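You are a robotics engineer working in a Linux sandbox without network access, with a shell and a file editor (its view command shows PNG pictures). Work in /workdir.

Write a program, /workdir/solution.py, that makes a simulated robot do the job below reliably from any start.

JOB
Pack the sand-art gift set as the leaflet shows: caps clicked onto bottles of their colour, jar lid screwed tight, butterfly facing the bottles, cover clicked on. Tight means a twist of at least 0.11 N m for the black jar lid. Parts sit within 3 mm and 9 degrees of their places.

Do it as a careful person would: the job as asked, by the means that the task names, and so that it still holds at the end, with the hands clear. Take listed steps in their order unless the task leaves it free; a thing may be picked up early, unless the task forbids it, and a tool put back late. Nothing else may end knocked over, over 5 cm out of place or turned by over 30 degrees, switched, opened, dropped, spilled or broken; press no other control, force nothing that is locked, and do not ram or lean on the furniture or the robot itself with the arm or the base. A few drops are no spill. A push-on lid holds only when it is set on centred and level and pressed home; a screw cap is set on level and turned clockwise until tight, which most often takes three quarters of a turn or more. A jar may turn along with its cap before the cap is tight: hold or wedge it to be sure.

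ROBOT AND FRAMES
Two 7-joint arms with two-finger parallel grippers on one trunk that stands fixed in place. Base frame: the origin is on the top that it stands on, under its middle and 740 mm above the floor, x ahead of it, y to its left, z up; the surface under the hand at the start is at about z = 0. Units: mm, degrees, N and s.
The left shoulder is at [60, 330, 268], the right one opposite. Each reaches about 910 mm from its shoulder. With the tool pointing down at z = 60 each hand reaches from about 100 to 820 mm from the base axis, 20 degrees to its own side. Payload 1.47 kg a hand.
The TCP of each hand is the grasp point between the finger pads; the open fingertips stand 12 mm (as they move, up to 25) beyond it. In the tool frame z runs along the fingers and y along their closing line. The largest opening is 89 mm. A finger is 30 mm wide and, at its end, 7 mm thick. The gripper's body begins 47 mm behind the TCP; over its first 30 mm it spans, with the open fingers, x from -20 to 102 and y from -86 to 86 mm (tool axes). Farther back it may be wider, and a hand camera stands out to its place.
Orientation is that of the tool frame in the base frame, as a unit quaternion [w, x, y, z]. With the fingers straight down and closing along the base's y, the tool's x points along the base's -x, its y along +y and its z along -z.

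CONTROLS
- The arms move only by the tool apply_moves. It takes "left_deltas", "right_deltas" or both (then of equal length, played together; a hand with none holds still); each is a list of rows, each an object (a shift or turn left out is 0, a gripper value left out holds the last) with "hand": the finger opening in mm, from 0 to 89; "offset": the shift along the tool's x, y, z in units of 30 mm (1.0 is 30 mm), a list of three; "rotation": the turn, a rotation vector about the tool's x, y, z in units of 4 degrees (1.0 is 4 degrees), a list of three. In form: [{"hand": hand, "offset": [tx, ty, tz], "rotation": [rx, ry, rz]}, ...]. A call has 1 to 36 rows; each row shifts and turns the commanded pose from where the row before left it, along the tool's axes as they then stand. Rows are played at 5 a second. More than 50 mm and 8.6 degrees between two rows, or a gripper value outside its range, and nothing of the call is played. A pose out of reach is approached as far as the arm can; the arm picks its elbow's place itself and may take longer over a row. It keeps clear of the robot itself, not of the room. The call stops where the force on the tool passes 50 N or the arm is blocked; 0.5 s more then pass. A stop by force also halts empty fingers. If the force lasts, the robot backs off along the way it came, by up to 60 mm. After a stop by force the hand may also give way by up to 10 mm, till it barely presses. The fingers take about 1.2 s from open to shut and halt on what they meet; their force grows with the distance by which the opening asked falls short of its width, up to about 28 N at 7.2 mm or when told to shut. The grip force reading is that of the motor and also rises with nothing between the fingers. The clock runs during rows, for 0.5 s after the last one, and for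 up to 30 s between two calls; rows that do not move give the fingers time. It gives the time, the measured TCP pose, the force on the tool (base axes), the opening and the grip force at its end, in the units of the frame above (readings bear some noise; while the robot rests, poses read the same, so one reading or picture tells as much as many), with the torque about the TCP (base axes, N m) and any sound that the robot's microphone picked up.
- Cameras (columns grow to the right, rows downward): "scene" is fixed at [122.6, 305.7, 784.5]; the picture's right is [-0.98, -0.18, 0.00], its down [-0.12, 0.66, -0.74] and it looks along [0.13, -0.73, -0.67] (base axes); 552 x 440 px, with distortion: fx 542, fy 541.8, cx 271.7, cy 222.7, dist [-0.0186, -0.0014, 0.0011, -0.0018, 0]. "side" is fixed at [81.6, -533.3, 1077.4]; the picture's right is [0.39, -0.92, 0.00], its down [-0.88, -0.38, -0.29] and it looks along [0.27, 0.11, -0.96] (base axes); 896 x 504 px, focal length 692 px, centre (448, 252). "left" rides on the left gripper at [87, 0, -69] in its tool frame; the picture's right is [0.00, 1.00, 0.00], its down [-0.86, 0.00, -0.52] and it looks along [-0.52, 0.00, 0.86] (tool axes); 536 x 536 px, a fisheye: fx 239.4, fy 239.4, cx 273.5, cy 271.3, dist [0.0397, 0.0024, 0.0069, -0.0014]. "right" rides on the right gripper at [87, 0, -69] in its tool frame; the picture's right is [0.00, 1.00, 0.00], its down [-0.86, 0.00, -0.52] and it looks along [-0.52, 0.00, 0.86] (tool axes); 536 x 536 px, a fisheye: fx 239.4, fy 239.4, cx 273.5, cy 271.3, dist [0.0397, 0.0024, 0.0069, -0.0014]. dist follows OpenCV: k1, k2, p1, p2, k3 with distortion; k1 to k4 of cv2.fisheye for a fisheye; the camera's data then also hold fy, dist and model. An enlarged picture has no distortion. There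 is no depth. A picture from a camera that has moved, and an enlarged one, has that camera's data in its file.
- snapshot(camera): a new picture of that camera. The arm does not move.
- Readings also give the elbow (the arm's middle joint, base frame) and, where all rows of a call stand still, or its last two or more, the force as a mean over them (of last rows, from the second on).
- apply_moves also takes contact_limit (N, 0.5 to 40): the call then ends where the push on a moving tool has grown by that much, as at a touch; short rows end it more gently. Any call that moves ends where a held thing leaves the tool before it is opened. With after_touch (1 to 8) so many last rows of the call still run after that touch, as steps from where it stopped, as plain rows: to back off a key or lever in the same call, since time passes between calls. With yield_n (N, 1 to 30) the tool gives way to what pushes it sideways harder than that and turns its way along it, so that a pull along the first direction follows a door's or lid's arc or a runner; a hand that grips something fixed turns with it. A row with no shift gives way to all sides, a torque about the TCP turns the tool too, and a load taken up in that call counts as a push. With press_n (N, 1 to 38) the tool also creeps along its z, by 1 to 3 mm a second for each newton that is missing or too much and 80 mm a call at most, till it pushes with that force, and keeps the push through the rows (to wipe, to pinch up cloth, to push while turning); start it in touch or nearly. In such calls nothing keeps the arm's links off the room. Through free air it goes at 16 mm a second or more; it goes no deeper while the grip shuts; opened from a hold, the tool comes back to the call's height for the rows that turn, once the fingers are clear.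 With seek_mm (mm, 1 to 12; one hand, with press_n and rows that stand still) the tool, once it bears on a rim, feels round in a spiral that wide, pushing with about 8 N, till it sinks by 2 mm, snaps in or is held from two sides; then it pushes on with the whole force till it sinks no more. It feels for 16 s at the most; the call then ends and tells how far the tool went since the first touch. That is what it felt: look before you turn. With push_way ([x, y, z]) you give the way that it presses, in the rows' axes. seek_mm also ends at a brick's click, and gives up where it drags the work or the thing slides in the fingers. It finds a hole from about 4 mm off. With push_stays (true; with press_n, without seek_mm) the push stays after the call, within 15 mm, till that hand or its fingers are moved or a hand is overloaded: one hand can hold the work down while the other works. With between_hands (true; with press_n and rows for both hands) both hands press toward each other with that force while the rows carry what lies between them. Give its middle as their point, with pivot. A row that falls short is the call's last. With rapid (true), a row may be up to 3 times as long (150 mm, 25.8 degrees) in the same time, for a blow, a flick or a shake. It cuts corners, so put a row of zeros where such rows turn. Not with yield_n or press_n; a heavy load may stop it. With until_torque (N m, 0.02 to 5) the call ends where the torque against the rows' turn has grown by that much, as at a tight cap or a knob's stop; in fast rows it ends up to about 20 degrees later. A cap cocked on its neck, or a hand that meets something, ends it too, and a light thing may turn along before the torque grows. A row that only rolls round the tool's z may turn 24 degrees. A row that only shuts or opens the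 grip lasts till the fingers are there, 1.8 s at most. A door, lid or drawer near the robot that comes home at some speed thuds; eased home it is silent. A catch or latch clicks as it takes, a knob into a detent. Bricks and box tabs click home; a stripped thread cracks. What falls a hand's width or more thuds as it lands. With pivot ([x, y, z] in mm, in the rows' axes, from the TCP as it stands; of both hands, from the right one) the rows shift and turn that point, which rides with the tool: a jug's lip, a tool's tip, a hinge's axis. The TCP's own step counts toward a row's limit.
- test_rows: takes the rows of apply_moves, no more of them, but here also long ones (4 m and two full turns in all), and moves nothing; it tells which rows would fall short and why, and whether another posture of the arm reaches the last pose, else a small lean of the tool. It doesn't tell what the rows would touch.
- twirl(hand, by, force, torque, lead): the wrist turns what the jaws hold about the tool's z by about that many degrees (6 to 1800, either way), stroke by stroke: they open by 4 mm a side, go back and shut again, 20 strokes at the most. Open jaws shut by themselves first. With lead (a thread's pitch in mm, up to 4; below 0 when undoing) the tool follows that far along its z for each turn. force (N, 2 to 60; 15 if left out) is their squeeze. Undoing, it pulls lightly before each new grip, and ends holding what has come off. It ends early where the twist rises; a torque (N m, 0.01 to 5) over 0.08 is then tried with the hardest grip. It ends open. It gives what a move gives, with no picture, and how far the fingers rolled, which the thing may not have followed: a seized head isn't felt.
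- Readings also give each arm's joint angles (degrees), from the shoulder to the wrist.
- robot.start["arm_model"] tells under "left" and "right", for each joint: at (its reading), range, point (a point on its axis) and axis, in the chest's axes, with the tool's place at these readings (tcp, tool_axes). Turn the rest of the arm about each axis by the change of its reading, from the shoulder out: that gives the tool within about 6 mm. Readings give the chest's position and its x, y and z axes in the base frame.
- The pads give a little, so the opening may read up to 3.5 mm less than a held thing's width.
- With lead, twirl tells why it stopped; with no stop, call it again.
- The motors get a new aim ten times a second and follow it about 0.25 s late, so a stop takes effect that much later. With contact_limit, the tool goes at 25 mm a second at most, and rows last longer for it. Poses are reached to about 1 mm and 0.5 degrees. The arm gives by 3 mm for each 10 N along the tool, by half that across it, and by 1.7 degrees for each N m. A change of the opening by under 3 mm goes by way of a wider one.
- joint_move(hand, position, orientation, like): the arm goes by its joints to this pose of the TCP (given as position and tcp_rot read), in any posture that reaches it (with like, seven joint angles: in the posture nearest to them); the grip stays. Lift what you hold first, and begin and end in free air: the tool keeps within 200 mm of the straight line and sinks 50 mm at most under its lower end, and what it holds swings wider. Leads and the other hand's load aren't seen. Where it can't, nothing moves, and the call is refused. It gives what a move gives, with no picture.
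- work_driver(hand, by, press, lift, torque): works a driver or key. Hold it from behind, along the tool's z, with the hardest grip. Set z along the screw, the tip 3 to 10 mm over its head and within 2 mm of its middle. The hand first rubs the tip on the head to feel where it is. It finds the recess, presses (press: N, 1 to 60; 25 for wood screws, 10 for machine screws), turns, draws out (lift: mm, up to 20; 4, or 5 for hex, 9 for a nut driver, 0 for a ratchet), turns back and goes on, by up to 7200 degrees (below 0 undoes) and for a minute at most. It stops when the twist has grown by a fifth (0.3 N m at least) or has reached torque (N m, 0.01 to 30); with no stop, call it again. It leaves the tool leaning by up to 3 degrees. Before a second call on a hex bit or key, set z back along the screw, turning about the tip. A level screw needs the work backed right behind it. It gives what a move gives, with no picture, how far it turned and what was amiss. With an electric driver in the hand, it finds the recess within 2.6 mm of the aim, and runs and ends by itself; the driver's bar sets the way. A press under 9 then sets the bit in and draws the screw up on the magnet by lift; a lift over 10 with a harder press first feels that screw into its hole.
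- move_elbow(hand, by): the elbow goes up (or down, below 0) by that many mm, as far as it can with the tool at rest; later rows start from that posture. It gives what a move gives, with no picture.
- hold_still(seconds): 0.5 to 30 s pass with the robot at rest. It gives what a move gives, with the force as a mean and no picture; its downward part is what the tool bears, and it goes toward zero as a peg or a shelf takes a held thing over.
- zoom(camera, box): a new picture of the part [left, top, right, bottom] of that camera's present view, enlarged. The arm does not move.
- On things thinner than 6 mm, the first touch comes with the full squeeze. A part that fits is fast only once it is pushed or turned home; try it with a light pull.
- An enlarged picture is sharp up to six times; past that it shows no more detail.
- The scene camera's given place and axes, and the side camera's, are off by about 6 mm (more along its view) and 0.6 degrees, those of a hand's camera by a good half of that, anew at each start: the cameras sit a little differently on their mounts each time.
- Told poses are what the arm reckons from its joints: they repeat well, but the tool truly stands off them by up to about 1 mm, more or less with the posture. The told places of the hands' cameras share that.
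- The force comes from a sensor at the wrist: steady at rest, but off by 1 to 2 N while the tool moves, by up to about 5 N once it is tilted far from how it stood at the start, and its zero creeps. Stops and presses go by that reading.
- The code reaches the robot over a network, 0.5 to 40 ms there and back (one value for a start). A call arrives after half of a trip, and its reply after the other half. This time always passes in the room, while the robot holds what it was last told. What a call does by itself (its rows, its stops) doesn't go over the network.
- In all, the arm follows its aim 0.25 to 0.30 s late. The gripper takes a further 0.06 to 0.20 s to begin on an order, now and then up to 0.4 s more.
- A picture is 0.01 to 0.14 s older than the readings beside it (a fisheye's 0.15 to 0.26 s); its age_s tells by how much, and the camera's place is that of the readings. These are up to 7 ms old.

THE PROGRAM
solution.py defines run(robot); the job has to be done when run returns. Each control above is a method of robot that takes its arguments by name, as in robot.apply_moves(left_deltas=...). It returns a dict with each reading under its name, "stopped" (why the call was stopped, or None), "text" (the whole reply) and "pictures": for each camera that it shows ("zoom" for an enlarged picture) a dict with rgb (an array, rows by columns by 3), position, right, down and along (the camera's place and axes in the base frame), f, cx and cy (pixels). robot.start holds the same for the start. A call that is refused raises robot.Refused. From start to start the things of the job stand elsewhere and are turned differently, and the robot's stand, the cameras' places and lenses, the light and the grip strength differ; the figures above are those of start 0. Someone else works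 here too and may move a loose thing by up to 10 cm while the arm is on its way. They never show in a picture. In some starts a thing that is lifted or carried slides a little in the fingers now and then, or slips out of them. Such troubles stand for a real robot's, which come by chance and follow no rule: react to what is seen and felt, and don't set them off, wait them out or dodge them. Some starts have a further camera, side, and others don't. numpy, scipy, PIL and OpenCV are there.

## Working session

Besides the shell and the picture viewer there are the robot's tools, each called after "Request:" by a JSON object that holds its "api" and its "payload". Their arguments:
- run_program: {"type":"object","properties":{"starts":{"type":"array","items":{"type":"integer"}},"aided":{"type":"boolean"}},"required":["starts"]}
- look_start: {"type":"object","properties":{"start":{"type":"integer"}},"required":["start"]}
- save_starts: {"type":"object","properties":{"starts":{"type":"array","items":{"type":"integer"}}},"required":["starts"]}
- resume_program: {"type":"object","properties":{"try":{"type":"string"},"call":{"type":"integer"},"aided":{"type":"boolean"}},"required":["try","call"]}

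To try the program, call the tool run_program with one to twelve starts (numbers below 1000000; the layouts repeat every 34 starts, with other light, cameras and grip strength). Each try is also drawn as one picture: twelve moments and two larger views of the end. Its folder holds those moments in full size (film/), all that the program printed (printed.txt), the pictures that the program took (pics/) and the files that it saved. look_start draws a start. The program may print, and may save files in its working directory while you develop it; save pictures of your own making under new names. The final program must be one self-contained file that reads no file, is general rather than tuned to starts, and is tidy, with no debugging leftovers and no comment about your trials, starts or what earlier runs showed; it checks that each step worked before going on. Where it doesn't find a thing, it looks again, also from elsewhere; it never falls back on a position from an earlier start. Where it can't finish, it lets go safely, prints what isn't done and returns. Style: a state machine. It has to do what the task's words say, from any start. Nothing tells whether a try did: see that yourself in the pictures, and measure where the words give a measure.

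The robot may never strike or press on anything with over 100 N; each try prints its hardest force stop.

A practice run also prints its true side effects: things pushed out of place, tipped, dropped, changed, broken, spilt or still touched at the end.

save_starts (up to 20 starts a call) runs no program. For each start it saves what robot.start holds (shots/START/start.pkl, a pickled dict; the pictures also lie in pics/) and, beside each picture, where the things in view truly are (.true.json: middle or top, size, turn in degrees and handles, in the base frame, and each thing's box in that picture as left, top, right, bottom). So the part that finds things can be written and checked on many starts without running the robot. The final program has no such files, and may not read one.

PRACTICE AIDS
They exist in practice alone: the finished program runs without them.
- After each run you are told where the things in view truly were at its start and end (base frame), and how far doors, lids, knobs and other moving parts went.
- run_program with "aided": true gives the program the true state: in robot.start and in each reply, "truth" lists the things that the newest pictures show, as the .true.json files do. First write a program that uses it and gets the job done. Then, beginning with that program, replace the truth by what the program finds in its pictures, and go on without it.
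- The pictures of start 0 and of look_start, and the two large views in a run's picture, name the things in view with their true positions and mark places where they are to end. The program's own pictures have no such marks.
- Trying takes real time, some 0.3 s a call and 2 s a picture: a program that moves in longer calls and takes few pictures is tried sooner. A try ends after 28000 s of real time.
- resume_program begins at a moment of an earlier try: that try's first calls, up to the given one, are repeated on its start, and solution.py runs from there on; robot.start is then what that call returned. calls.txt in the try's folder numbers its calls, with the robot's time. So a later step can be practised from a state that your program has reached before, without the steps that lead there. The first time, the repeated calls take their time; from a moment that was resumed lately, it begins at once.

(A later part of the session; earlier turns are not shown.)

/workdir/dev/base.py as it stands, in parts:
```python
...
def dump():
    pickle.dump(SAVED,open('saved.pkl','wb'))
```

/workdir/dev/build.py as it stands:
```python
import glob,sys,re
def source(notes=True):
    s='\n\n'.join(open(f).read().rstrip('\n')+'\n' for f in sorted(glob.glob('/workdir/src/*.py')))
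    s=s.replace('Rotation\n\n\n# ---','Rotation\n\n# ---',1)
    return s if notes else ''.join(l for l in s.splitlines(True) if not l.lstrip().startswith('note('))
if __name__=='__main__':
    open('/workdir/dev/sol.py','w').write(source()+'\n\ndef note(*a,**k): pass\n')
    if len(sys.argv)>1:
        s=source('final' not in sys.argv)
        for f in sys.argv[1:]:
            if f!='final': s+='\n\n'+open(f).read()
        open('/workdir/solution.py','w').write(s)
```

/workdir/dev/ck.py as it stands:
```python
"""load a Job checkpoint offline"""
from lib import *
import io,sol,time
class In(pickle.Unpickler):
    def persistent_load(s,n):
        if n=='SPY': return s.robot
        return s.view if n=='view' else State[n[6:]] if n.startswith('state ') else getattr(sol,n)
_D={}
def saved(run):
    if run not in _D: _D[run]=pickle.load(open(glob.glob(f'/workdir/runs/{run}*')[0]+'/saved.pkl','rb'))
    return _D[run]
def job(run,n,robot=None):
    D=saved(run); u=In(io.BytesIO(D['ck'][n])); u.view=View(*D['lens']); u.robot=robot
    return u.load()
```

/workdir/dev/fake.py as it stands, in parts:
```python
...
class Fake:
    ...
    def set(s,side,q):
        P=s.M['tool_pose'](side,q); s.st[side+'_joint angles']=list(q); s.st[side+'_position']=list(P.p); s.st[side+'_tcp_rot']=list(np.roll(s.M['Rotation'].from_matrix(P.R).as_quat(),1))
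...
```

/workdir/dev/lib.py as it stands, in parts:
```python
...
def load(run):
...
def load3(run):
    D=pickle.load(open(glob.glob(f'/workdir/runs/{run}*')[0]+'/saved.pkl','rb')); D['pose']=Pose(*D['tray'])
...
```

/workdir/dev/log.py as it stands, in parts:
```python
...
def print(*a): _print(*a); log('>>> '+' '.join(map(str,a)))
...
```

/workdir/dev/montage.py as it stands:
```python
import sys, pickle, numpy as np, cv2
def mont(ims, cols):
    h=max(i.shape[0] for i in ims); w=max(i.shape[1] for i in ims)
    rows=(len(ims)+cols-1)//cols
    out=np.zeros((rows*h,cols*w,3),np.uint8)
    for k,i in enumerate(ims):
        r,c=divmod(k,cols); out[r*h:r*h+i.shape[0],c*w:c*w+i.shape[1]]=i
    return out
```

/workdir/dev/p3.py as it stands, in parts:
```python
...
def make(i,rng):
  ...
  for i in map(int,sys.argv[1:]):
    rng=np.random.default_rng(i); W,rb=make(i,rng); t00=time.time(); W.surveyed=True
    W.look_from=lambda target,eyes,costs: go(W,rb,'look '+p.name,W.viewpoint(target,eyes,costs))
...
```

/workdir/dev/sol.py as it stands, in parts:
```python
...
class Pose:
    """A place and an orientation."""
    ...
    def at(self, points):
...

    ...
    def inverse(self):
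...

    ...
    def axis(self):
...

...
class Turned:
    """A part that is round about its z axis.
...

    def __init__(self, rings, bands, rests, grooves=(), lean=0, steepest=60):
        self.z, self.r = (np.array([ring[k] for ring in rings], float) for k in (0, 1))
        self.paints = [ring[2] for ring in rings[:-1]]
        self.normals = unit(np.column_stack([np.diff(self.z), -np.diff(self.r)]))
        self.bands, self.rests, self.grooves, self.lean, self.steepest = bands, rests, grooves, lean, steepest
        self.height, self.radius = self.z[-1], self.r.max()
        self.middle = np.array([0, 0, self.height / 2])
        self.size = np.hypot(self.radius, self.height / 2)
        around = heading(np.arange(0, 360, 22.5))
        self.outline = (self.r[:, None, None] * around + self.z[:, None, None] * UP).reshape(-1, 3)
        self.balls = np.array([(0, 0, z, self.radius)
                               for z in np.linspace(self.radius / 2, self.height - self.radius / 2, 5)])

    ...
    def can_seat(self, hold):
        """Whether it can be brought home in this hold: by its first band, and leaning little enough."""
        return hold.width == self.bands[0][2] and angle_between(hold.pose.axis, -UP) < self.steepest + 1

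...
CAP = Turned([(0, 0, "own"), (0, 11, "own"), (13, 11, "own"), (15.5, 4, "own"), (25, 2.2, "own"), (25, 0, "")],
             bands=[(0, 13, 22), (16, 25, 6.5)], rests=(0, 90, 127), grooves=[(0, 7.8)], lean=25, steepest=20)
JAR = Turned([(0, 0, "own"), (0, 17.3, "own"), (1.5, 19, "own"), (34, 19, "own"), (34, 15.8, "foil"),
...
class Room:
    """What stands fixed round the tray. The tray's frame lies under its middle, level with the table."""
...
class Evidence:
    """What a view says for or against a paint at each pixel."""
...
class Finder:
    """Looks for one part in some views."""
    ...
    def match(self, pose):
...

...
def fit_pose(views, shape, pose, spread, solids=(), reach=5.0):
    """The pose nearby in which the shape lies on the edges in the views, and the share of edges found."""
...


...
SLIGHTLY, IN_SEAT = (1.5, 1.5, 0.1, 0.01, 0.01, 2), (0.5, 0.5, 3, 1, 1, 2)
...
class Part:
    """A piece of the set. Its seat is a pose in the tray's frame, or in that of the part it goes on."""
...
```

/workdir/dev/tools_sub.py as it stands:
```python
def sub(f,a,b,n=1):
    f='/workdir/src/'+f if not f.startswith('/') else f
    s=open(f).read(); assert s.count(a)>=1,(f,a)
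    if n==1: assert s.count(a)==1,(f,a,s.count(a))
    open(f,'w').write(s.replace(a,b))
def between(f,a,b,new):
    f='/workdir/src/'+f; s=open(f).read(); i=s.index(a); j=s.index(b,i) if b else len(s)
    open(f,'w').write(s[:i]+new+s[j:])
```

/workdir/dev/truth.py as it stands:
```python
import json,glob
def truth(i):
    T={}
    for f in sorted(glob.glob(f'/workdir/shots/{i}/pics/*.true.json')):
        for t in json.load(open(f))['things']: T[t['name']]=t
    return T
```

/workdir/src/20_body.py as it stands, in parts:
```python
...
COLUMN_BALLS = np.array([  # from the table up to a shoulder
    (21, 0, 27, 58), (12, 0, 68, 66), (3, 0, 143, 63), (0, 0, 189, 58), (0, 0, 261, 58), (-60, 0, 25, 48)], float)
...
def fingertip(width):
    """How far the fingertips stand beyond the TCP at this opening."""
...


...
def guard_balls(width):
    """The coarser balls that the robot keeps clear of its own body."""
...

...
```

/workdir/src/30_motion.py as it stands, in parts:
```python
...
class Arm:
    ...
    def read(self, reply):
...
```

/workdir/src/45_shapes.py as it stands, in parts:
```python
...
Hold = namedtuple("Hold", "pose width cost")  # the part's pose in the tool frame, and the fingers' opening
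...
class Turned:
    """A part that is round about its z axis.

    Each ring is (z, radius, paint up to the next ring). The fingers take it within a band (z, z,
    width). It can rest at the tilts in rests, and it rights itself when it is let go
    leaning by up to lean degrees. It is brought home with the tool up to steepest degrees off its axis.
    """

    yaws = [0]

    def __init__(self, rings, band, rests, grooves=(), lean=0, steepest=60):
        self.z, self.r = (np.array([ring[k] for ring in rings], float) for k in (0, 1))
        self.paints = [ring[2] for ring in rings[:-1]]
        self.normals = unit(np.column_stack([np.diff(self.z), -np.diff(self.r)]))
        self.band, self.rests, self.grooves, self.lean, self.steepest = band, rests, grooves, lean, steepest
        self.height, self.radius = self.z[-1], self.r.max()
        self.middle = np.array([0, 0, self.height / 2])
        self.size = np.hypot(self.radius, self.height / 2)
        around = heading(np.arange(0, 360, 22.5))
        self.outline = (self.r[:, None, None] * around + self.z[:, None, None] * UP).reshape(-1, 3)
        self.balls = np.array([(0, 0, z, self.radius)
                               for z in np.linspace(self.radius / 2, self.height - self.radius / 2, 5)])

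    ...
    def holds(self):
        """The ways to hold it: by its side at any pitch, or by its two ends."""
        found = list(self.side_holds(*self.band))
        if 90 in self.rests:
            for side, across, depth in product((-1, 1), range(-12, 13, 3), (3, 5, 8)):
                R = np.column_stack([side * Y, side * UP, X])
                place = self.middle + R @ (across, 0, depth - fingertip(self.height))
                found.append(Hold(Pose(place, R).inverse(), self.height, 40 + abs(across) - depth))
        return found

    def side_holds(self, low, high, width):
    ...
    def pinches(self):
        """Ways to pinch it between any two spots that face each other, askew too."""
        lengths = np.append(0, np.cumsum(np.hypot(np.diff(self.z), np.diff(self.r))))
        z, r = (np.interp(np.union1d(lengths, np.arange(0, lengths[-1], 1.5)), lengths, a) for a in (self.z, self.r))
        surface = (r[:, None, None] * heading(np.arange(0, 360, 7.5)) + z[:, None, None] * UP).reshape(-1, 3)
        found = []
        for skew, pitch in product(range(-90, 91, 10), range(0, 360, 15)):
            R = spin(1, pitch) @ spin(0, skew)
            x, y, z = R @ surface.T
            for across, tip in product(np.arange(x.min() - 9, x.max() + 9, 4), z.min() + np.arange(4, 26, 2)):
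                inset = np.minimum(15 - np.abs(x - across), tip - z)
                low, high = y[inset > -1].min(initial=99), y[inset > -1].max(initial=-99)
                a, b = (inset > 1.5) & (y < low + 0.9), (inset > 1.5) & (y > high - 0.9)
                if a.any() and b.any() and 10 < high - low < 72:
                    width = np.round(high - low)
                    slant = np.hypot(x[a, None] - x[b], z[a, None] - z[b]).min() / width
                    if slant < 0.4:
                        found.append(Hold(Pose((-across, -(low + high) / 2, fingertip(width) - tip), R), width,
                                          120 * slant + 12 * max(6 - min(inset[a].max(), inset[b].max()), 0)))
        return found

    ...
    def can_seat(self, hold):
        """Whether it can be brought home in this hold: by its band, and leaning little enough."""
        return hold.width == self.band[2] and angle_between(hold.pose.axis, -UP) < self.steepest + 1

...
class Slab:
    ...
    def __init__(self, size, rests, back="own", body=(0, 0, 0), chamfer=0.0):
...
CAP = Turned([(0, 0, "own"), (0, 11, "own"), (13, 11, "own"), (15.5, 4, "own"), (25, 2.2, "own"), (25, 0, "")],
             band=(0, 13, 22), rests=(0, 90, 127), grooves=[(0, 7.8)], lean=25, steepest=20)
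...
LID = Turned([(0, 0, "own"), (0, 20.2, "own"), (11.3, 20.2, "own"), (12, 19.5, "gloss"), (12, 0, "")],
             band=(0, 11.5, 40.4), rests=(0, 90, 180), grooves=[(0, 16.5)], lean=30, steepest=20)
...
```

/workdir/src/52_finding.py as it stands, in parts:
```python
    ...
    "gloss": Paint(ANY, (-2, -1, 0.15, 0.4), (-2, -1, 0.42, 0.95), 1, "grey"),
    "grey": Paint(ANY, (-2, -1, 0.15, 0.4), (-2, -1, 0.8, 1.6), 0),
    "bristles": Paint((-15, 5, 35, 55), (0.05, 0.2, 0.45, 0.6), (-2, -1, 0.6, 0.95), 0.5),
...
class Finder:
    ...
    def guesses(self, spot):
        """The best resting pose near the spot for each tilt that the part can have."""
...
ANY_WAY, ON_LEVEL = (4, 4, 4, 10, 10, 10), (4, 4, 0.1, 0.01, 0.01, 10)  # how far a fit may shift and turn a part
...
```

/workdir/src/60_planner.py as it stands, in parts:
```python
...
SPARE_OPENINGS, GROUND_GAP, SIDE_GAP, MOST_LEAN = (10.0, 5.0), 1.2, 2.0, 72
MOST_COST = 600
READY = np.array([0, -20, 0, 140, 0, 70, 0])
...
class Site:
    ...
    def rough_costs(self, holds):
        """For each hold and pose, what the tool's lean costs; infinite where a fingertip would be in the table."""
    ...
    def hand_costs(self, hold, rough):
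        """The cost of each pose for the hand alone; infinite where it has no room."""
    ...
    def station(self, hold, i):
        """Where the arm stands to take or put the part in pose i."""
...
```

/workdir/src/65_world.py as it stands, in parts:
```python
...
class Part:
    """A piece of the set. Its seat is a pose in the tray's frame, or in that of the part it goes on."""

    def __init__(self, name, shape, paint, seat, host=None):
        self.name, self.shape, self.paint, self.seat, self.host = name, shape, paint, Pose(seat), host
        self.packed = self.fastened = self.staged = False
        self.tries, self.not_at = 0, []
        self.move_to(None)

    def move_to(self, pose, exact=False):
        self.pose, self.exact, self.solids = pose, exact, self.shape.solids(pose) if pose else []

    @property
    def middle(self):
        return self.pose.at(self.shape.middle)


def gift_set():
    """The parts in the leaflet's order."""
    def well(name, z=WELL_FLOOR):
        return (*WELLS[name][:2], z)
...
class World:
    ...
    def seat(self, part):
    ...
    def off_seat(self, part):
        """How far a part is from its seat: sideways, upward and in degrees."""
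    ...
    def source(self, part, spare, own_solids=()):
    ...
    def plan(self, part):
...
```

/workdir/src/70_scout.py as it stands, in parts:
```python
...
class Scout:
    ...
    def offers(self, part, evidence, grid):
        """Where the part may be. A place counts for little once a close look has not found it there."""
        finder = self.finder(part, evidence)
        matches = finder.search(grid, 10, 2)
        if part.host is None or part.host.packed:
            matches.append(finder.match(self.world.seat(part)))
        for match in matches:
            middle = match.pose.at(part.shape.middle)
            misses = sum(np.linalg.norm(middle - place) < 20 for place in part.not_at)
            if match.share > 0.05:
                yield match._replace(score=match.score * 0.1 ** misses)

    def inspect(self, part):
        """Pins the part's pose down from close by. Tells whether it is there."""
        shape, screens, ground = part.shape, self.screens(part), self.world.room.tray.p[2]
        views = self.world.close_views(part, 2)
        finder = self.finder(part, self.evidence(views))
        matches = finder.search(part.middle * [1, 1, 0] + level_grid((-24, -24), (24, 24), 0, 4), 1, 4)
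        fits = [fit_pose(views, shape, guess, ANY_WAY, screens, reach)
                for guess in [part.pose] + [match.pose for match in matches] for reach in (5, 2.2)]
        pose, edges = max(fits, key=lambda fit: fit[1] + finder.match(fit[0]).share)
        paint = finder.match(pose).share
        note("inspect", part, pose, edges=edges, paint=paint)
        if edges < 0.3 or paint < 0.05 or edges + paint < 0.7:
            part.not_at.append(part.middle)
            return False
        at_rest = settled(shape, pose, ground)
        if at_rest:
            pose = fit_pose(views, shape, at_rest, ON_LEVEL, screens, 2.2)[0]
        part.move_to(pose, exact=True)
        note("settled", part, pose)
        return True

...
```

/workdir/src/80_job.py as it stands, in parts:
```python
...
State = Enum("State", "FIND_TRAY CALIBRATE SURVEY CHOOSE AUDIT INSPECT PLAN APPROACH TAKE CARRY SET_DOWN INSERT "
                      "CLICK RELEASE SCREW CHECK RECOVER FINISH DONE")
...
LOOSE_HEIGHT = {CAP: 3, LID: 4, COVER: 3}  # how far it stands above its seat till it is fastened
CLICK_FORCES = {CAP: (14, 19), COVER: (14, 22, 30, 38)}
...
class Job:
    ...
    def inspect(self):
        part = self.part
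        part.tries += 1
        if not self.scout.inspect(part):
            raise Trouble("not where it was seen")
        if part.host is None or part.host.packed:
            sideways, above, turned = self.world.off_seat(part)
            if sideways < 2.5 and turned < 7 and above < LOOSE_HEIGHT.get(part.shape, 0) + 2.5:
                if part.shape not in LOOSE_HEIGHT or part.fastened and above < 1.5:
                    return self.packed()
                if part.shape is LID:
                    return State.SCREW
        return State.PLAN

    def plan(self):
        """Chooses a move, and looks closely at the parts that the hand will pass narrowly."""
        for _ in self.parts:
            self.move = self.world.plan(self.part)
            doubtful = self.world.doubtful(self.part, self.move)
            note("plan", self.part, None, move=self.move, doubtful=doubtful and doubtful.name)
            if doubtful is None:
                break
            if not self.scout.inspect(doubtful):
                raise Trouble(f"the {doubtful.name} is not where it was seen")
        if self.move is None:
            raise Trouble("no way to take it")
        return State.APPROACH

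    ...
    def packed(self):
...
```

```bash
cd /workdir/dev; python3 build.py; cat > r4.py <<'E'
from ck import *
import sol
def mk(top,bot='own'): return Turned([(0, 0, bot), (0, 20.2, "own"), (11.3, 20.2, "own"), (12, 19.5, top), (12, 0, "")], band=(0, 11.5, 40.4), rests=(0, 90, 180), grooves=[(0, 16.5)], lean=30, steepest=20)
S=[mk('own'),mk('gloss')]
for run in sorted(glob.glob('/workdir/runs/033*')):
    run=run.split('/')[-1]; D=load3(run); room=Room(D['pose'])
    for i,s in enumerate(D['shots']):
        t=s['T'].get('lid')
        if t and s['tag'] in('INSPECT lid','APPROACH lid','SCREW lid','CHECK lid') and s['v'].bend is None and t['tilt']<3:
            pose=Pose(np.array(t['centre'])-[0,0,6.5])+np.array([1,-1,0.5]); o=f"{run[-3:]} {i} {s['tag'][:5]}"
            for sh in S:
                p,e=fit_pose([s['v']],sh,pose,IN_SEAT if 0 else (1.5,1.5,0.3,.5,.5,2),[],3.5)
                m=Finder(Part('lid',sh,'black',(0,0,0)),[Evidence(s['v'],D['white'])],[],room)
                o+=f"  | {(p.at(sh.middle)-t['centre']).round(1)} e{e:.2f} p{m.match(p).share:.2f} off{m.match(p+np.array([45,0,0])).share:.2f}"
            print(o)
E
python3 r4.py
```

```text
136 112 INSPE  | [-0.3 -0.  -0.2] e0.93 p0.93 off-0.72  | [-0.1 -0.1 -0.2] e0.90 p0.93 off0.02
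136 113 INSPE  | [ 0.2 -0.6 -0.5] e0.99 p0.95 off-0.95  | [ 0.2 -0.4 -0.4] e0.89 p0.95 off-0.20
136 114 APPRO  | [ 0.1 -0.7 -0.6] e0.97 p0.94 off-0.89  | [ 0.2 -0.5 -0.4] e0.91 p0.95 off-0.22
136 117 SCREW  | [-0.4 -0.5 -0.3] e0.97 p-0.57 off-0.88  | [-0.5 -0.2 -0.4] e0.97 p0.09 off-0.65
136 125 INSPE  | [ 0.8 -1.3  0.1] e0.89 p-0.48 off-0.85  | [-0.6 -0.4 -0.2] e0.98 p0.15 off-0.59
136 126 INSPE  | [-0.1 -1.  -0.4] e1.00 p0.93 off-0.94  | [ 0.1 -0.8 -0.3] e0.92 p0.93 off-0.42
136 127 APPRO  | [-0.6  0.  -0.6] e0.99 p0.51 off-0.86  | [-0.6 -0.3 -0.1] e0.96 p0.53 off-0.69
139 105 INSPE  | [-0.5 -0.6 -0.2] e0.95 p0.96 off-0.79  | [-0.4 -0.6 -0.1] e0.92 p0.96 off0.02
139 106 INSPE  | [-0.2 -0.9 -0.4] e0.99 p0.95 off-0.94  | [-0.2 -0.7 -0.3] e0.91 p0.95 off-0.23
139 107 APPRO  | [-0.5 -0.2 -0.4] e0.92 p0.94 off-0.88  | [-0.4 -0.2 -0.2] e0.93 p0.94 off-0.02
139 111 SCREW  | [ 0.3 -0.5 -0.4] e1.00 p0.93 off-0.93  | [ 0.4 -0.5 -0.2] e0.98 p0.93 off-0.17
139 112 CHECK  | [-0.3 -1.  -0.3] e1.00 p0.95 off-0.88  | [-0.3 -0.9 -0.1] e0.95 p0.95 off-0.30
140 122 INSPE  | [-0.2 -0.2 -0.4] e0.99 p0.96 off-0.82  | [ 0.  -0.3 -0.2] e0.91 p0.96 off0.02
140 123 INSPE  | [ 0.3 -0.7 -0.4] e0.99 p0.95 off-0.94  | [ 0.3 -0.4 -0.2] e0.89 p0.96 off-0.21
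140 124 APPRO  | [-0.1  0.1 -0.3] e0.97 p0.95 off-0.92  | [ 0.  -0.1 -0.1] e0.93 p0.95 off-0.02
140 128 SCREW  | [-0.4 -0.5 -0.3] e1.00 p0.92 off-0.92  | [-0.4 -0.6 -0.1] e0.98 p0.92 off-0.17
140 129 CHECK  | [-0.4 -0.9 -0.3] e1.00 p0.94 off-0.92  | [-0.3 -0.8 -0. ] e0.96 p0.94 off-0.21
146 100 INSPE  | [ 1. -1.  0.] e0.00 p0.00 off0.00  | [ 1. -1.  0.] e0.00 p0.00 off0.00
146 101 INSPE  | [ 1. -1.  0.] e0.00 p0.00 off0.00  | [ 1. -1.  0.] e0.00 p0.00 off0.00
146 109 INSPE  | [-0.3 -0.1 -0.3] e0.96 p-0.17 off-0.82  | [-0.4 -0.1 -0.3] e0.91 p0.25 off-0.07
146 110 INSPE  | [-0.5 -0.6 -0.4] e0.99 p0.96 off-0.79  | [-0.4 -0.4 -0.3] e0.91 p0.96 off-0.14
146 111 APPRO  | [-0.1  0.3 -0.4] e0.96 p-0.57 off-0.88  | [-0.1  0.6 -0.5] e0.97 p0.12 off-0.48
146 119 INSPE  | [ 0.1  0.1 -0.3] e0.95 p-0.19 off-0.83  | [ 0.1  0.  -0.3] e0.92 p0.25 off-0.08
146 120 INSPE  | [-0.3 -0.6 -0.5] e0.98 p0.96 off-0.78  | [-0.2 -0.4 -0.4] e0.92 p0.96 off-0.06
146 121 APPRO  | [ 0.   0.5 -0.4] e0.96 p-0.62 off-0.88  | [-0.   0.8 -0.5] e0.97 p0.11 off-0.50
146 129 INSPE  | [-0.4 -0.1 -0.4] e0.96 p0.96 off-0.71  | [-0.1 -0.1 -0.2] e0.92 p0.96 off0.04
146 130 INSPE  | [-0.1  0.  -0.4] e0.88 p-0.42 off-0.91  | [-0.2  0.4 -0.5] e0.91 p0.15 off-0.34
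146 131 APPRO  | [-0.1 -0.2 -0.6] e0.99 p0.95 off-0.89  | [-0.1  0.  -0.3] e0.94 p0.96 off-0.34
146 134 SCREW  | [ 0.1 -0.3 -0.4] e1.00 p0.92 off-0.92  | [ 0.2 -0.4 -0.2] e0.99 p0.92 off-0.12
146 135 CHECK  | [-0.2 -0.9 -0.4] e1.00 p0.96 off-0.64  | [-0.2 -0.8 -0.2] e0.95 p0.95 off-0.36
151 118 INSPE  | [-0.6 -0.2 -0.1] e0.97 p0.26 off-0.68  | [-0.5 -0.1  0. ] e0.93 p0.30 off-0.05
151 119 INSPE  | [ 0.   0.2 -0.2] e0.95 p0.07 off-0.42  | [-0.   0.4 -0.2] e0.96 p0.17 off-0.31
151 120 APPRO  | [-0.3  0.3 -0.1] e0.99 p0.60 off-0.68  | [-0.2  0.5 -0.1] e0.99 p0.64 off-0.15
151 124 SCREW  | [-0.4  0.2 -0. ] e1.00 p0.43 off-0.92  | [-0.5  0.1  0.1] e0.96 p0.46 off-0.46
151 125 CHECK  | [ 0.5 -1.4 -0.3] e0.99 p0.94 off-0.88  | [ 0.6 -1.4 -0. ] e0.95 p0.94 off-0.23
```

```bash
cd /workdir/dev; python3 - <<'E'
from tools_sub import *
sub('52_finding.py','(-2, -1, 0.8, 1.6), 0)','(-2, -1, 0.6, 1.3), 0)')
sub('70_scout.py','if edges < 0.3 or paint < 0.05 or','if edges < 0.3 or paint < -0.15 or')
sub('70_scout.py','''        fits = [fit_pose(views, shape, guess, ANY_WAY, screens, reach)
                for guess in [part.pose] + [match.pose for match in matches] for reach in (5, 2.2)]
''','''        guesses = [part.pose] + [match.pose for match in matches]
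        if part.may_seat and self.world.off_seat(part)[0] < 25:
            guesses.append(self.world.seat(part))
        fits = [fit_pose(views, shape, guess, ANY_WAY, screens, reach) for guess in guesses for reach in (5, 2.2)]
''')
sub('70_scout.py','''        if part.host is None or part.host.packed:
            matches''','''        if part.may_seat:
            matches''')
sub('65_world.py','''    @property
    def middle(self):
        return self.pose.at(self.shape.middle)
''','''    @property
    def middle(self):
        return self.pose.at(self.shape.middle)

    @property
    def may_seat(self):
        return self.host is None or self.host.packed
''')
between('80_job.py','''        if part.host is None or part.host.packed:
            sideways''','    def plan(self):','''        sideways, above, turned = self.world.off_seat(part)
        if part.fastened and part.shape in CLICK_FORCES and sideways < 8 and above < 8:
            return self.packed()
        if sideways < 2.5 and turned < 7 and above < LOOSE_HEIGHT.get(part.shape, 0) + 2.5:
            if part.shape not in LOOSE_HEIGHT or part.fastened and above < 1.5:
                return self.packed()
            if part.shape is LID:
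                return State.SCREW
        return State.PLAN

''')
E
sed -i 's/W.surveyed=True/W.unknown=[]/' p3.py
python3 build.py; python3 - <<'E'
from ck import *
import pickle,os
K=pickle.load(open('/workdir/dev/tilted.pkl','rb')) if os.path.exists('/workdir/dev/tilted.pkl') else {}
from truth import truth
print(len(K),sorted(K))
for run,L in (('033_start147',11),('033_start168',32),('033_start145',9),('033_start151',15),('033_start150',14),('033_start146',10),('033_start136',0),('033_start139',3),('033_start140',4)):
    T=truth(L); seen=set()
    for n in sorted(saved(run)['ck']):
        try: J=job(run,n)
        except Exception as e: print(e); break
        p=J.part
        if p and p.exact and p.pose and p.name not in seen and J.state.name in('APPROACH','RECOVER'):
            seen.add(p.name)
            if p.pose.tilt>5: K[L,p.name]=(p.pose.p,p.pose.R); print(L,p.name,p.pose.p.round(),round(p.pose.tilt))
pickle.dump(K,open('/workdir/dev/tilted.pkl','wb'))
E
(python3 p3.py 11 9 14 0 > /tmp/a.txt 2>&1 &  python3 p3.py 32 15 4 > /tmp/b.txt 2>&1; wait); cat /tmp/a.txt /tmp/b.txt
```

```text
18 [(3, 'lid'), (3, 'red bottle'), (4, 'green bottle'), (4, 'red cap'), (4, 'yellow bottle'), (9, 'tube'), (10, 'funnel'), (11, 'blue cap'), (11, 'lid'), (11, 'pink bottle'), (12, 'green cap'), (12, 'pink bottle'), (13, 'jar'), (16, 'blue cap'), (27, 'green cap'), (28, 'blue cap'), (28, 'yellow bottle'), (28, 'yellow cap')]
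11 pink bottle [ 537. -529.   13.] 90
11 blue cap [ 197. -535.   10.] 90
32 yellow bottle [ 518. -527.   14.] 90
15 green bottle [ 533. -565.   14.] 90
14 blue bottle [ 151. -462.   14.] 90
10 red bottle [ 531. -514.   14.] 90
10 funnel [ 203. -166.    6.] 68
0 yellow bottle [ 543. -687.   14.] 90
3 red bottle [ 180. -176.   14.] 90
3 lid [ 199. -251.    9.] 25
4 yellow bottle [ 183. -471.   14.] 90
4 green bottle [ 198. -301.   14.] 90
4 red cap [ 525. -524.    6.] 35
11 pink bottle [ 148. -316.   13.] 90 stage 90 [-173.  -77.] c122 h39 w56 p85 t22/17 r26/9 o8 17.7  
11 pink bottle [-150.  -90.   26.] 90 direct c137 h28 w28 p40 t50/40 r37/15 o10 2.6  
11 blue cap [-231. -328.   10.] 90 stage 90 [  39. -206.] c421 h51 w14 p95 t18/5 r352/9 o8 13.5 [-12. -17. -14. 166. 135. -28.  90.] 
   route approach blue cap: t1.1 len204 hops3 berth45 q6min-28
   route carry blue cap: t1.7 len220 hops3 berth41 q6min-28
11 blue cap [  45. -195.   23.] 90 stage 25 [  48. -190.] c91 h17 w22 p40 t50/15 r26/10 o10 1.1  
11 lid [-215. -198.   14.] 27 stage 0 [-135. -180.] c103 h28 w40 p40 t16/40 r33/6 o10 2.2  
11 time 63
9 red cap [-240. -278.   12.] 0 stage 0 [-120. -180.] c96 h22 w22 p30 t30/30 r32/6 o10 2.4  
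9 pink cap [-228. -318.   12.] 0 FAIL 1.9
9 jar [-249. -174.   21.] 0 stage 0 [-120. -180.] c81 h2 w38 p30 t30/30 r49/6 o10 8.3  
9 tube [-245.  236.    9.] 90 stage 90 [-104. -212.] c45 h7 w18 p90 t0/0 r54/10 o10 1.5  
9 tube [ -75. -195.   21.] 90 direct c136 h44 w18 p40 t50/40 r33/13 o10 4.1  
9 time 38
14 green bottle [-242. -304.   26.] 0 direct c159 h40 w28 p40 t40/40 r53/13 o10 5.0  
14 blue bottle [-241. -247.   14.] 90 stage 90 [ -43. -203.] c76 h1 w28 p110 t20/20 r46/13 o10 4.3  
14 blue bottle [ -30. -180.   26.] 90 direct c127 h23 w28 p60 t30/60 r11/38 o10 0.6  
14 blue cap [-226.  -62.   12.] 0 FAIL 7.5
14 time 35
0 yellow bottle [ 153. -277.   14.] 90 stage 90 [-162. -240.] c88 h38 w28 p90 t15/0 r18/15 o10 1.6  
0 yellow bottle [-135. -240.   26.] 90 direct c117 h23 w28 p60 t30/60 r14/25 o10 0.5  
0 time 20
32 yellow bottle [ 128. -311.   14.] 90 stage 90 [  47. -203.] c75 h4 w55 p81 t26/9 r17/17 o8 19.2  
32 yellow bottle [  60. -180.   26.] 90 direct c136 h29 w28 p50 t40/50 r20/28 o10 2.5  
32 green cap [-247.   10.    9.] 127 stage 90 [  24. -191.] c75 h11 w22 p100 t30/10 r22/18 o10 3.6  
32 green cap [  30. -180.   23.] 90 stage 25 [ -55. -192.] c86 h8 w22 p80 t10/55 r10/29 o10 1.1  
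32 time 51
15 green bottle [ 144. -251.   14.] 90 stage 90 [  47. -233.] c37 h4 w28 p90 t0/0 r15/13 o10 1.9  
15 green bottle [  60. -210.   26.] 90 direct c131 h29 w28 p50 t40/50 r27/18 o10 2.9  
15 yellow cap [-233.   64.   12.] 0 stage 0 [-165. -135.] c108 h37 w22 p40 t40/40 r18/9 o10 3.2  
15 blue cap [-223. -318.   12.] 0 FAIL 4.5
15 time 31
4 yellow bottle [-259. -255.   14.] 90 stage 90 [  47. -203.] c75 h6 w28 p100 t10/10 r43/18 o10 19.0  
4 yellow bottle [  60. -180.   26.] 90 direct c136 h29 w28 p50 t40/50 r20/28 o10 2.5  
4 green bottle [-244.  -91.   14.] 90 stage 90 [-258.   60.] c96 h12 w28 p120 t30/30 r11/13 o10 14.8  
4 green bottle [-285.   60.   14.] 90 direct c167 h28 w28 p40 t50/40 r61/21 o10 2.9  
   NO ROUTE carry green bottle [ 91. -20.  35. 174. -35.  58. 150.] [ -1.  11.  -2. 125.  35.  72.  38.]
4 red cap [ 116. -311.   17.] 35 stage 0 [-120. -150.] c190 h48 w23 p46 t40/46 r61/9 o8 4.2  
   route approach red cap: t0.3 len145 hops3 berth25 q6min34
4 time 66
```

```bash
cd /workdir/dev; cat > r5.py <<'E'
from p3 import *
L,name=int(sys.argv[1]),sys.argv[2]
W,rb=make(L,np.random.default_rng(L)); W.unknown=[]
for p in W.parts:
    if p.name==name: break
    p.move_to(W.seat(p)); p.packed=True
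print(p.pose.p,[(o.name,(o.middle-p.middle).round()) for o in W.parts if o is not p and np.linalg.norm(o.middle-p.middle)<150])
col=COLUMN_BALLS[:,:3]+[60,-330,0]
for nm,H,src in(('holds',p.shape.holds,W.source(p,10)),('holds5',p.shape.holds,W.source(p,5)),('pinch',p.shape.pinches,W.source(p,8,p.solids))):
    R=src.rough_costs(H); ok=[]
    for k,h in enumerate(H):
        if np.isfinite(R[k]).any():
            c=src.hand_costs(h,R[k]); g=guard_balls(h.width+src.spare)
            for i in np.nonzero(np.isfinite(c))[0]:
                P=(src.poses[i]@h.pose.inverse()).at(g[:,:3]); gap=(np.linalg.norm(P[:,None]-col,axis=2)-g[:,3:]-COLUMN_BALLS[:,3]).min()
                ok.append((gap,h.cost+c[i],k,i))
    print(nm,len(ok),'gap>5',sum(o[0]>5 for o in ok),'max',max(ok,default=None))
    good=sorted([o for o in ok if o[0]>5],key=lambda o:o[1])
    for g,c,k,i in good[:2000:100]:
        s=src.station(H[k],i); print('   ',round(g),round(c),round(H[k].cost),H[k].width,'axis',s.tool.axis.round(2),'lift',s.lift,'cost',round(min(s.cost,9999)),s.posture.round() if s.posture is not None else '')
E
python3 r5.py 14 'blue cap'
```

```text
[ 140. -274.    0.] [('jar', array([ 73., -36.,  21.])), ('funnel', array([  8., 141.,  10.])), ('brush', array([81., 49., 35.]))]
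holds 455 gap>5 0 max (np.float64(-8.683462753857697), np.float64(50.59198458964909), 2378, np.int64(13))
holds5 1012 gap>5 0 max (np.float64(-6.156187735404885), np.float64(57.926895725385016), 2398, np.int64(30))
pinch 2524 gap>5 0 max (np.float64(1.440121333863786), np.float64(74.82386150330866), 9568, np.int64(18))
```

```bash
cd /workdir/dev; sed -i "s/^col=COLUMN/for o in W.parts:\n    if o.name in sys.argv[3:]: o.move_to(W.seat(o))\ncol=COLUMN/" r5.py; python3 r5.py 14 'blue cap' jar;  python3 r5.py 14 'blue cap' jar brush; grep -n -A14 'INSPECT blue cap' ../runs/033_start150/log.txt | cut -c1-250 | head -50
```

```text
[ 140. -274.    0.] [('jar', array([ 73., -36.,  21.])), ('funnel', array([  8., 141.,  10.])), ('brush', array([81., 49., 35.]))]
holds 462 gap>5 0 max (np.float64(-8.683462753857697), np.float64(39.75052180728017), 2378, np.int64(13))
holds5 1024 gap>5 0 max (np.float64(-6.156187735404885), np.float64(57.926895725385016), 2398, np.int64(30))
pinch 2623 gap>5 0 max (np.float64(1.440121333863786), np.float64(74.82386150330866), 9568, np.int64(18))
[ 140. -274.    0.] [('jar', array([ 73., -36.,  21.])), ('funnel', array([  8., 141.,  10.])), ('brush', array([81., 49., 35.]))]
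holds 501 gap>5 0 max (np.float64(-5.665259493647696), np.float64(67.28699693635366), 3524, np.int64(2))
holds5 1138 gap>5 0 max (np.float64(-1.6961825230171712), np.float64(77.04879881433871), 3739, np.int64(2))
pinch 2895 gap>5 1 max (np.float64(5.464049880671723), np.float64(103.78568606322631), 14272, np.int64(3))
    5 104 54 23.0 axis [-0.65 -0.58 -0.49] lift 40.0 cost 9999 
259:[437 p93 t557 cpu94] INSPECT blue cap
260-  inspect err[ 0.5  0.4 -0.1] tilt 0/0 edges=0.95 paint=0.85
261-  settled err[ 0.4  0.3 -0.4] tilt 0/0 
262-[444 p95 t566 cpu96] PLAN blue cap
263-  plan move=c115 h38 w6 p40 t40/40 r26/8 lift40/40 open16 stage0[ -60. -195.   12.] doubtful=jar
264-  inspect jar err[0.8 0.2 0. ] tilt 1/0 edges=0.81 paint=0.72
265-  settled jar err[ 0.7  0.3 -0. ] tilt 0/0 
266-  plan move=c115 h38 w6 p40 t40/40 r26/8 lift40/40 open16 stage0[ -60. -195.   12.] doubtful=None
267-[450 p97 t576 cpu105] APPROACH blue cap
268-    !! joint_move refused: it found no way there; nothing moved
269-    !! joint_move refused: it found no way there; nothing moved
270-    !! joint_move refused: it found no way there; nothing moved
271-    !! joint_move refused: it found no way there; nothing moved
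272-    !! joint_move refused: it found no way there; nothing moved
273-    !! joint_move refused: it found no way there; nothing moved
--
287:[476 p104 t607 cpu114] INSPECT blue cap
288-  inspect err[ 0.3  0.9 -0.1] tilt 0/0 edges=0.92 paint=0.90
289-  settled err[ 0.3  0.8 -0.5] tilt 0/0 
290-[484 p106 t626 cpu116] PLAN blue cap
291-  plan move=c116 h38 w6 p40 t40/40 r24/8 lift70/40 open16 stage0[ -60. -195.   12.] doubtful=jar
292-  inspect jar err[ 0.7 -0.1 -0.3] tilt 1/0 edges=0.83 paint=0.75
293-  settled jar err[ 0.7 -0.1 -0.1] tilt 0/0 
294-  plan move=c116 h38 w6 p40 t40/40 r24/8 lift70/40 open16 stage0[ -60. -195.   12.] doubtful=brush
295-  inspect brush err[0.6 0.3 0.2] tilt 0/0 edges=0.91 paint=0.83
296-  settled brush err[0.6 0.3 0.1] tilt 0/0 
297-  plan move=c115 h38 w6 p40 t40/40 r24/8 lift70/40 open16 stage0[ -60. -195.   12.] doubtful=None
298-[496 p110 t649 cpu131] APPROACH blue cap
299-  refit err[-0.3 -0.1 -0.5] tilt 0/0 edges=0.99 paint=0.72 shift=[-0.65 -0.91 -0.  ]
300-  gone shares={'jar': 0.78, 'funnel': 0.7, 'brush': 0.58}
301-[501 p112 t658 cpu132] TAKE blue cap
--
315:[525 p119 t685 cpu141] INSPECT blue cap
316-  inspect err[ 0.2  0.9 -0.3] tilt 0/0 edges=0.78 paint=0.92
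317-  settled err[ 0.2  0.9 -0.6] tilt 0/0 
318-[533 p121 t703 cpu142] PLAN blue cap
319-  plan move=c140 h39 w6 p30 t30/30 r68/6 lift40/40 open16 stage0[ -60. -195.   12.] doubtful=None
320-[533 p121 t703 cpu147] APPROACH blue cap
321-    !! joint_move refused: it found no way there; nothing moved
322-    !! joint_move refused: it found no way there; nothing moved
323-    !! joint_move refused: it found no way there; nothing moved
324-    !! joint_move refused: it found no way there; nothing moved
325-    !! joint_move refused: it found no way there; nothing moved
326-    !! joint_move refused: it found no way there; nothing moved
327-    !! joint_move refused: it found no way there; nothing moved
328-    !! joint_move refused: it found no way there; nothing moved
329-    !! joint_move refused: it found no way there; nothing moved
--
346:[561 p128 t744 cpu155] INSPECT blue cap
347-  inspect err[ 0.4  0.8 -0.5] tilt 0/0 edges=0.86 paint=0.88
```

```bash
cd /workdir; grep -h -A14 -E 'plan move=.* w6 ' runs/033_start1{36,39,40,45,46,51}/log.txt runs/029*/log.txt | grep -v -E 'inspect|settled|gone|refit|refused' | cut -c1-200 | head -70
```

```text
  plan move=c125 h63 w6 p30 t24/30 r19/13 lift40/40 open16 stage0[  45. -180.   12.] doubtful=jar
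  plan move=c124 h63 w6 p30 t24/30 r19/13 lift40/40 open16 stage0[  45. -180.   12.] doubtful=None
[315 p65 t435 cpu89] APPROACH red cap
[322 p67 t445 cpu89] TAKE red cap
  grasp err[0.4 1.4 0.8] tilt 35/36 width=5.60 wanted=6.50 force=[0.8 0.1 1.5]
[329 p67 t454 cpu89] CARRY red cap
>>> CARRY, red cap: it slipped out of the fingers
[332 p67 t459 cpu89] RECOVER red cap
    !! apply_moves stopped: stopped in row 1 (right hand): the held thing left the tool; the commanded pose is now the measured one
[333 p67 t460 cpu89] SURVEY red cap
    red cap [  49. -188.   25.] err[ 0.3 -0.4 -0.3] tilt 0/0
    yellow cap [  -9. -230.   25.] err[-0.2 -0.3 -0.3] tilt 0/0
    green cap [-130.  -79.   26.] err[-0.2  0.9  0.9] tilt 6/0
    blue cap [-198. -161.   25.] err[ 0.1  0.2 -0.3] tilt 0/0
--
  plan move=c357 h60 w6 p70 t70/70 r127/50 lift40/40 open16 stage0[-255.   29.    0.] doubtful=None
[401 p83 t474 cpu55] APPROACH pink cap
[408 p85 t486 cpu55] TAKE pink cap
    !! apply_moves stopped: stopped in row 1 (right hand): the held thing left the tool; the commanded pose is now the measured one
  grasp err[4.3 4.5 0.6] tilt 0/0 width=0.00 wanted=6.50 force=[-0.2 -1.5  3.2]
>>> TAKE, pink cap: the fingers did not close on it
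[414 p85 t494 cpu55] RECOVER pink cap
[415 p85 t496 cpu55] SURVEY pink cap
    pink cap [-233. -323.   12.] err[ 0.4  0.9 -0.6] tilt 0/0
    jar [-249. -174.   21.] err[-0.1  0.3 -0.1] tilt 0/0
    lid [-119. -302.   22.] err[0.8 3.2 4.1] tilt 13/0
    funnel [ -19. -195.   34.] err[0.4 0.5 0.1] tilt 0/0
    tube [-238.  234.    6.] err[ 5.8 -0.5 -3.5] tilt 91/90
--
  plan move=c458 h54 w6 p20 t20/20 r372/4 lift40/40 open16 stage0[-119. -180.   12.] doubtful=None
[447 p94 t547 cpu66] APPROACH pink cap
[455 p96 t561 cpu67] TAKE pink cap
  grasp err[-0.3 -0.6 -0.3] tilt 0/1 width=6.80 wanted=6.50 force=[ 0.6 -0.5  2.6]
[462 p96 t570 cpu67] CARRY pink cap
  in hand err[-0.9  0.7  0.6] tilt 0/1 unmoved=1.00 share=0.99 x=[ 0.57  0.05  0.08  0.78 -0.  ]
[469 p97 t580 cpu69] SET_DOWN pink cap
[472 p97 t585 cpu69] RELEASE pink cap
[474 p97 t587 cpu69] CHOOSE pink cap
[474 p97 t587 cpu69] INSPECT pink cap
--
  plan move=c87 h42 w6 p20 t20/20 r20/7 lift50/40 open16 stage0[-165. -135.   12.] doubtful=funnel
  plan move=c85 h42 w6 p20 t20/20 r20/7 lift50/40 open16 stage0[-165. -135.   12.] doubtful=None
[305 p65 t353 cpu49] APPROACH yellow cap
[310 p67 t362 cpu49] TAKE yellow cap
  grasp err[ 55.3 -66.7  -0.2] tilt 0/0 width=0.00 wanted=6.50 force=[0.1 0.3 0.4]
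>>> TAKE, yellow cap: the fingers did not close on it
[316 p67 t369 cpu49] RECOVER yellow cap
[317 p67 t371 cpu49] SURVEY yellow cap
    yellow cap [-288.  130.   12.] err[-0.1  0.3 -0.3] tilt 0/0
    green cap [  -8. -233.   26.] err[-0.6 -0.4  1.7] tilt 11/0
    blue cap [-221. -317.   15.] err[2.6 1.1 2.3] tilt 17/0
    pink cap [  15. -158.   25.] err[-0.1  0.3 -0.1] tilt 0/0
    jar [-139. -312.   33.] err[0.5 0.4 0.4] tilt 0/0
    lid [-255. -159.    6.] err[1.  0.3 0.2] tilt 180/0
--
  plan move=c280 h54 w6 p20 t20/20 r198/7 lift40/40 open16 stage0[-150. -150.   12.] doubtful=None
[434 p92 t524 cpu70] APPROACH blue cap
[443 p94 t538 cpu70] TAKE blue cap
  grasp err[ 1.1 -1.2 -0.2] tilt 0/1 width=6.70 wanted=6.50 force=[0.  0.4 1.1]
[450 p94 t547 cpu70] CARRY blue cap
  in hand err[-0.2  0.5  0.8] tilt 0/1 unmoved=0.96 share=0.96 x=[0.09 0.   0.03 0.61 0.  ]
[455 p95 t553 cpu70] SET_DOWN blue cap
[458 p95 t558 cpu70] RELEASE blue cap
[460 p95 t560 cpu70] CHOOSE blue cap
[460 p95 t560 cpu70] INSPECT blue cap
[466 p97 t565 cpu71] PLAN blue cap
```

```bash
cd /workdir/dev; python3 - <<'E'
from tools_sub import *
sub('45_shapes.py','and 10 < high - low < 72:','and 6 < high - low < 72:')
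sub('45_shapes.py','''                        found.append(Hold(Pose((-across, -(low + high) / 2, fingertip(width) - tip), R), width,
                                          120 * slant + 12 * max(6 - min(inset[a].max(), inset[b].max()), 0)))
''','''                        shallow = max(6 - min(inset[a].max(), inset[b].max()), 0)
                        found.append(Hold(Pose((-across, -(low + high) / 2, fingertip(width) - tip), R), width,
                                          120 * slant + 12 * shallow + 8 * max(12 - width, 0)))
''')
E
python3 build.py; (python3 p3.py 11 9 > /tmp/a.txt 2>&1 &  python3 p3.py 14 15 > /tmp/b.txt 2>&1; wait); cat /tmp/a.txt /tmp/b.txt
```

```text
11 pink bottle [ 148. -316.   13.] 90 stage 90 [-173.  -77.] c122 h39 w56 p85 t22/17 r26/9 o8 15.5  
11 pink bottle [-150.  -90.   26.] 90 direct c137 h28 w28 p40 t50/40 r37/15 o10 2.4  
11 blue cap [-231. -328.   10.] 90 stage 90 [  39. -206.] c421 h51 w14 p95 t18/5 r352/9 o8 12.4 [-12. -17. -14. 166. 135. -28.  90.] 
   route approach blue cap: t1.0 len204 hops3 berth45 q6min-28
   route carry blue cap: t1.5 len220 hops3 berth41 q6min-28
11 blue cap [  45. -195.   23.] 90 stage 25 [  48. -190.] c91 h17 w22 p40 t50/15 r26/10 o10 1.1  
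11 lid [-215. -198.   14.] 27 stage 0 [-135. -180.] c103 h28 w40 p40 t16/40 r33/6 o10 2.3  
11 time 57
9 red cap [-240. -278.   12.] 0 stage 0 [-120. -180.] c96 h22 w22 p30 t30/30 r32/6 o10 2.1  
9 pink cap [-228. -318.   12.] 0 FAIL 1.6
9 jar [-249. -174.   21.] 0 stage 0 [-120. -180.] c81 h2 w38 p30 t30/30 r49/6 o10 7.1  
9 tube [-245.  236.    9.] 90 stage 90 [-104. -212.] c45 h7 w18 p90 t0/0 r54/10 o10 1.3  
9 tube [ -75. -195.   21.] 90 direct c136 h44 w18 p40 t50/40 r33/13 o10 3.7  
9 time 33
14 green bottle [-242. -304.   26.] 0 direct c159 h40 w28 p40 t40/40 r53/13 o10 4.5  
14 blue bottle [-241. -247.   14.] 90 stage 90 [ -43. -203.] c76 h1 w28 p110 t20/20 r46/13 o10 3.6  
14 blue bottle [ -30. -180.   26.] 90 direct c127 h23 w28 p60 t30/60 r11/38 o10 0.5  
14 blue cap [-226.  -62.   12.] 0 FAIL 9.7
14 time 36
15 green bottle [ 144. -251.   14.] 90 stage 90 [  47. -233.] c37 h4 w28 p90 t0/0 r15/13 o10 1.9  
15 green bottle [  60. -210.   26.] 90 direct c131 h29 w28 p50 t40/50 r27/18 o10 2.7  
15 yellow cap [-233.   64.   12.] 0 stage 0 [-165. -135.] c108 h37 w22 p40 t40/40 r18/9 o10 2.9  
15 blue cap [-223. -318.   12.] 0 FAIL 1.7
15 time 25
```

```bash
cd /workdir/dev; python3 r5.py 15 'blue cap'; python3 r5.py 14 'blue cap'; python3 - <<'E'
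from lib import *
H=[h for h in CAP.pinches if h.width<10]; print(len(H))
for h in sorted(H,key=lambda h:h.cost)[:3000:150]: print(h.width,round(h.cost),h.pose.axis.round(2),h.pose.at((0,0,20)).round(1),round(fingertip(h.width),1))
E
```

```text
[ 193. -631.    0.] [('jar', array([84.,  6., 21.])), ('tube', array([84., 72., 34.]))]
holds 0 gap>5 0 max None
holds5 0 gap>5 0 max None
pinch 0 gap>5 0 max None
[ 140. -274.    0.] [('jar', array([ 73., -36.,  21.])), ('funnel', array([  8., 141.,  10.])), ('brush', array([81., 49., 35.]))]
holds 455 gap>5 0 max (np.float64(-8.683462753857697), np.float64(50.59198458964909), 2378, np.int64(13))
holds5 1012 gap>5 0 max (np.float64(-6.156187735404885), np.float64(57.926895725385016), 2398, np.int64(30))
pinch 3351 gap>5 4 max (np.float64(7.208688367247774), np.float64(79.60694590683654), 12808, np.int64(19))
    6 80 70 7.0 axis [-0.13 -0.22 -0.97] lift 40.0 cost 9999 
93
7.0 58 [ 0.  0. -1.] [ 8.   0.  21.7] 24.7
```

```bash
cd /workdir/dev; python3 - <<'E'
from tools_sub import *
import re
sub('45_shapes.py','and 6 < high - low < 72:','and 10 < high - low < 72:')
sub('45_shapes.py',' + 8 * max(12 - width, 0)))','))')
sub('45_shapes.py','''within a band (z, z,
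    width). It can''','''within a band (z, z,
    width), best the first. It can''')
sub('45_shapes.py','def __init__(self, rings, band, rests','def __init__(self, rings, bands, rests')
sub('45_shapes.py','self.band, self.rests, self.grooves, self.lean, self.steepest = band, rests','self.bands, self.rests, self.grooves, self.lean, self.steepest = bands, rests')
sub('45_shapes.py','''        found = list(self.side_holds(*self.band))
''','''        found = [hold._replace(cost=hold.cost + 120 * k)
                 for k, band in enumerate(self.bands) for hold in self.side_holds(*band)]
''')
sub('45_shapes.py','''by its band, and leaning little enough."""
        return hold.width == self.band[2] and''','''by its first band, and leaning little enough."""
        return hold.width == self.bands[0][2] and''')
f='/workdir/src/45_shapes.py'; s=open(f).read(); s=re.sub(r'band=(\([^)]*\))',r'bands=[\1]',s).replace('bands=[(0, 13, 22)]','bands=[(0, 13, 22), (16, 25, 6.5)]'); open(f,'w').write(s)
sub('60_planner.py','MOST_COST = 600','MOST_COST = 750')
E
python3 build.py; (python3 p3.py 4 9 > /tmp/a.txt 2>&1 &  python3 p3.py 14 15 > /tmp/b.txt 2>&1; wait); cat /tmp/a.txt /tmp/b.txt | grep -v bottle; python3 r5.py 14 'blue cap'
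```

```text
4 red cap [ 116. -311.   17.] 35 stage 0 [  45. -180.] c214 h153 w6 p30 t24/30 r19/13 o10 2.4  
4 time 66
9 red cap [-240. -278.   12.] 0 stage 0 [-120. -180.] c96 h22 w22 p30 t30/30 r32/6 o10 2.1  
9 pink cap [-228. -318.   12.] 0 stage 0 [-120. -180.] c533 h141 w6 p20 t20/20 r368/4 o10 0.9 [  2. -17.  -7. 169. 138. -34. 122.] 
   route approach pink cap: t0.6 len209 hops3 berth43 q6min-34
   route carry pink cap: t1.2 len170 hops2 berth45 q6min-34
9 jar [-249. -174.   21.] 0 stage 0 [-120. -180.] c81 h2 w38 p30 t30/30 r49/6 o10 6.9  
9 tube [-245.  236.    9.] 90 stage 90 [-104. -212.] c45 h7 w18 p90 t0/0 r54/10 o10 1.3  
9 tube [ -75. -195.   21.] 90 direct c136 h44 w18 p40 t50/40 r33/13 o10 3.4  
9 time 35
14 blue cap [-226.  -62.   12.] 0 FAIL 14.8
14 time 45
15 yellow cap [-233.   64.   12.] 0 stage 0 [-165. -135.] c108 h37 w22 p40 t40/40 r18/9 o10 3.1  
15 blue cap [-223. -318.   12.] 0 stage 0 [-165. -135.] c377 h141 w6 p20 t20/20 r204/7 o10 0.7 [ -63.  -21.  -10.  174.  -32.    8. -146.] 
   route approach blue cap: t0.1 len186 hops3 berth45 q6min8
   route carry blue cap: t0.1 len117 hops3 berth39 q6min8
15 time 27
[ 140. -274.    0.] [('jar', array([ 73., -36.,  21.])), ('funnel', array([  8., 141.,  10.])), ('brush', array([81., 49., 35.]))]
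holds 3722 gap>5 3 max (np.float64(5.73833829557897), np.float64(155.71130796826642), 5923, np.int64(16))
    6 156 151 6.5 axis [-0.09 -0.15 -0.98] lift 40.0 cost 9999 
holds5 7599 gap>5 15 max (np.float64(8.341146332369746), np.float64(172.71531953228103), 5904, np.int64(35))
    5 155 151 6.5 axis [-0.17 -0.02 -0.98] lift 40.0 cost 9999 
pinch 2524 gap>5 0 max (np.float64(1.440121333863786), np.float64(74.82386150330866), 9568, np.int64(18))
```

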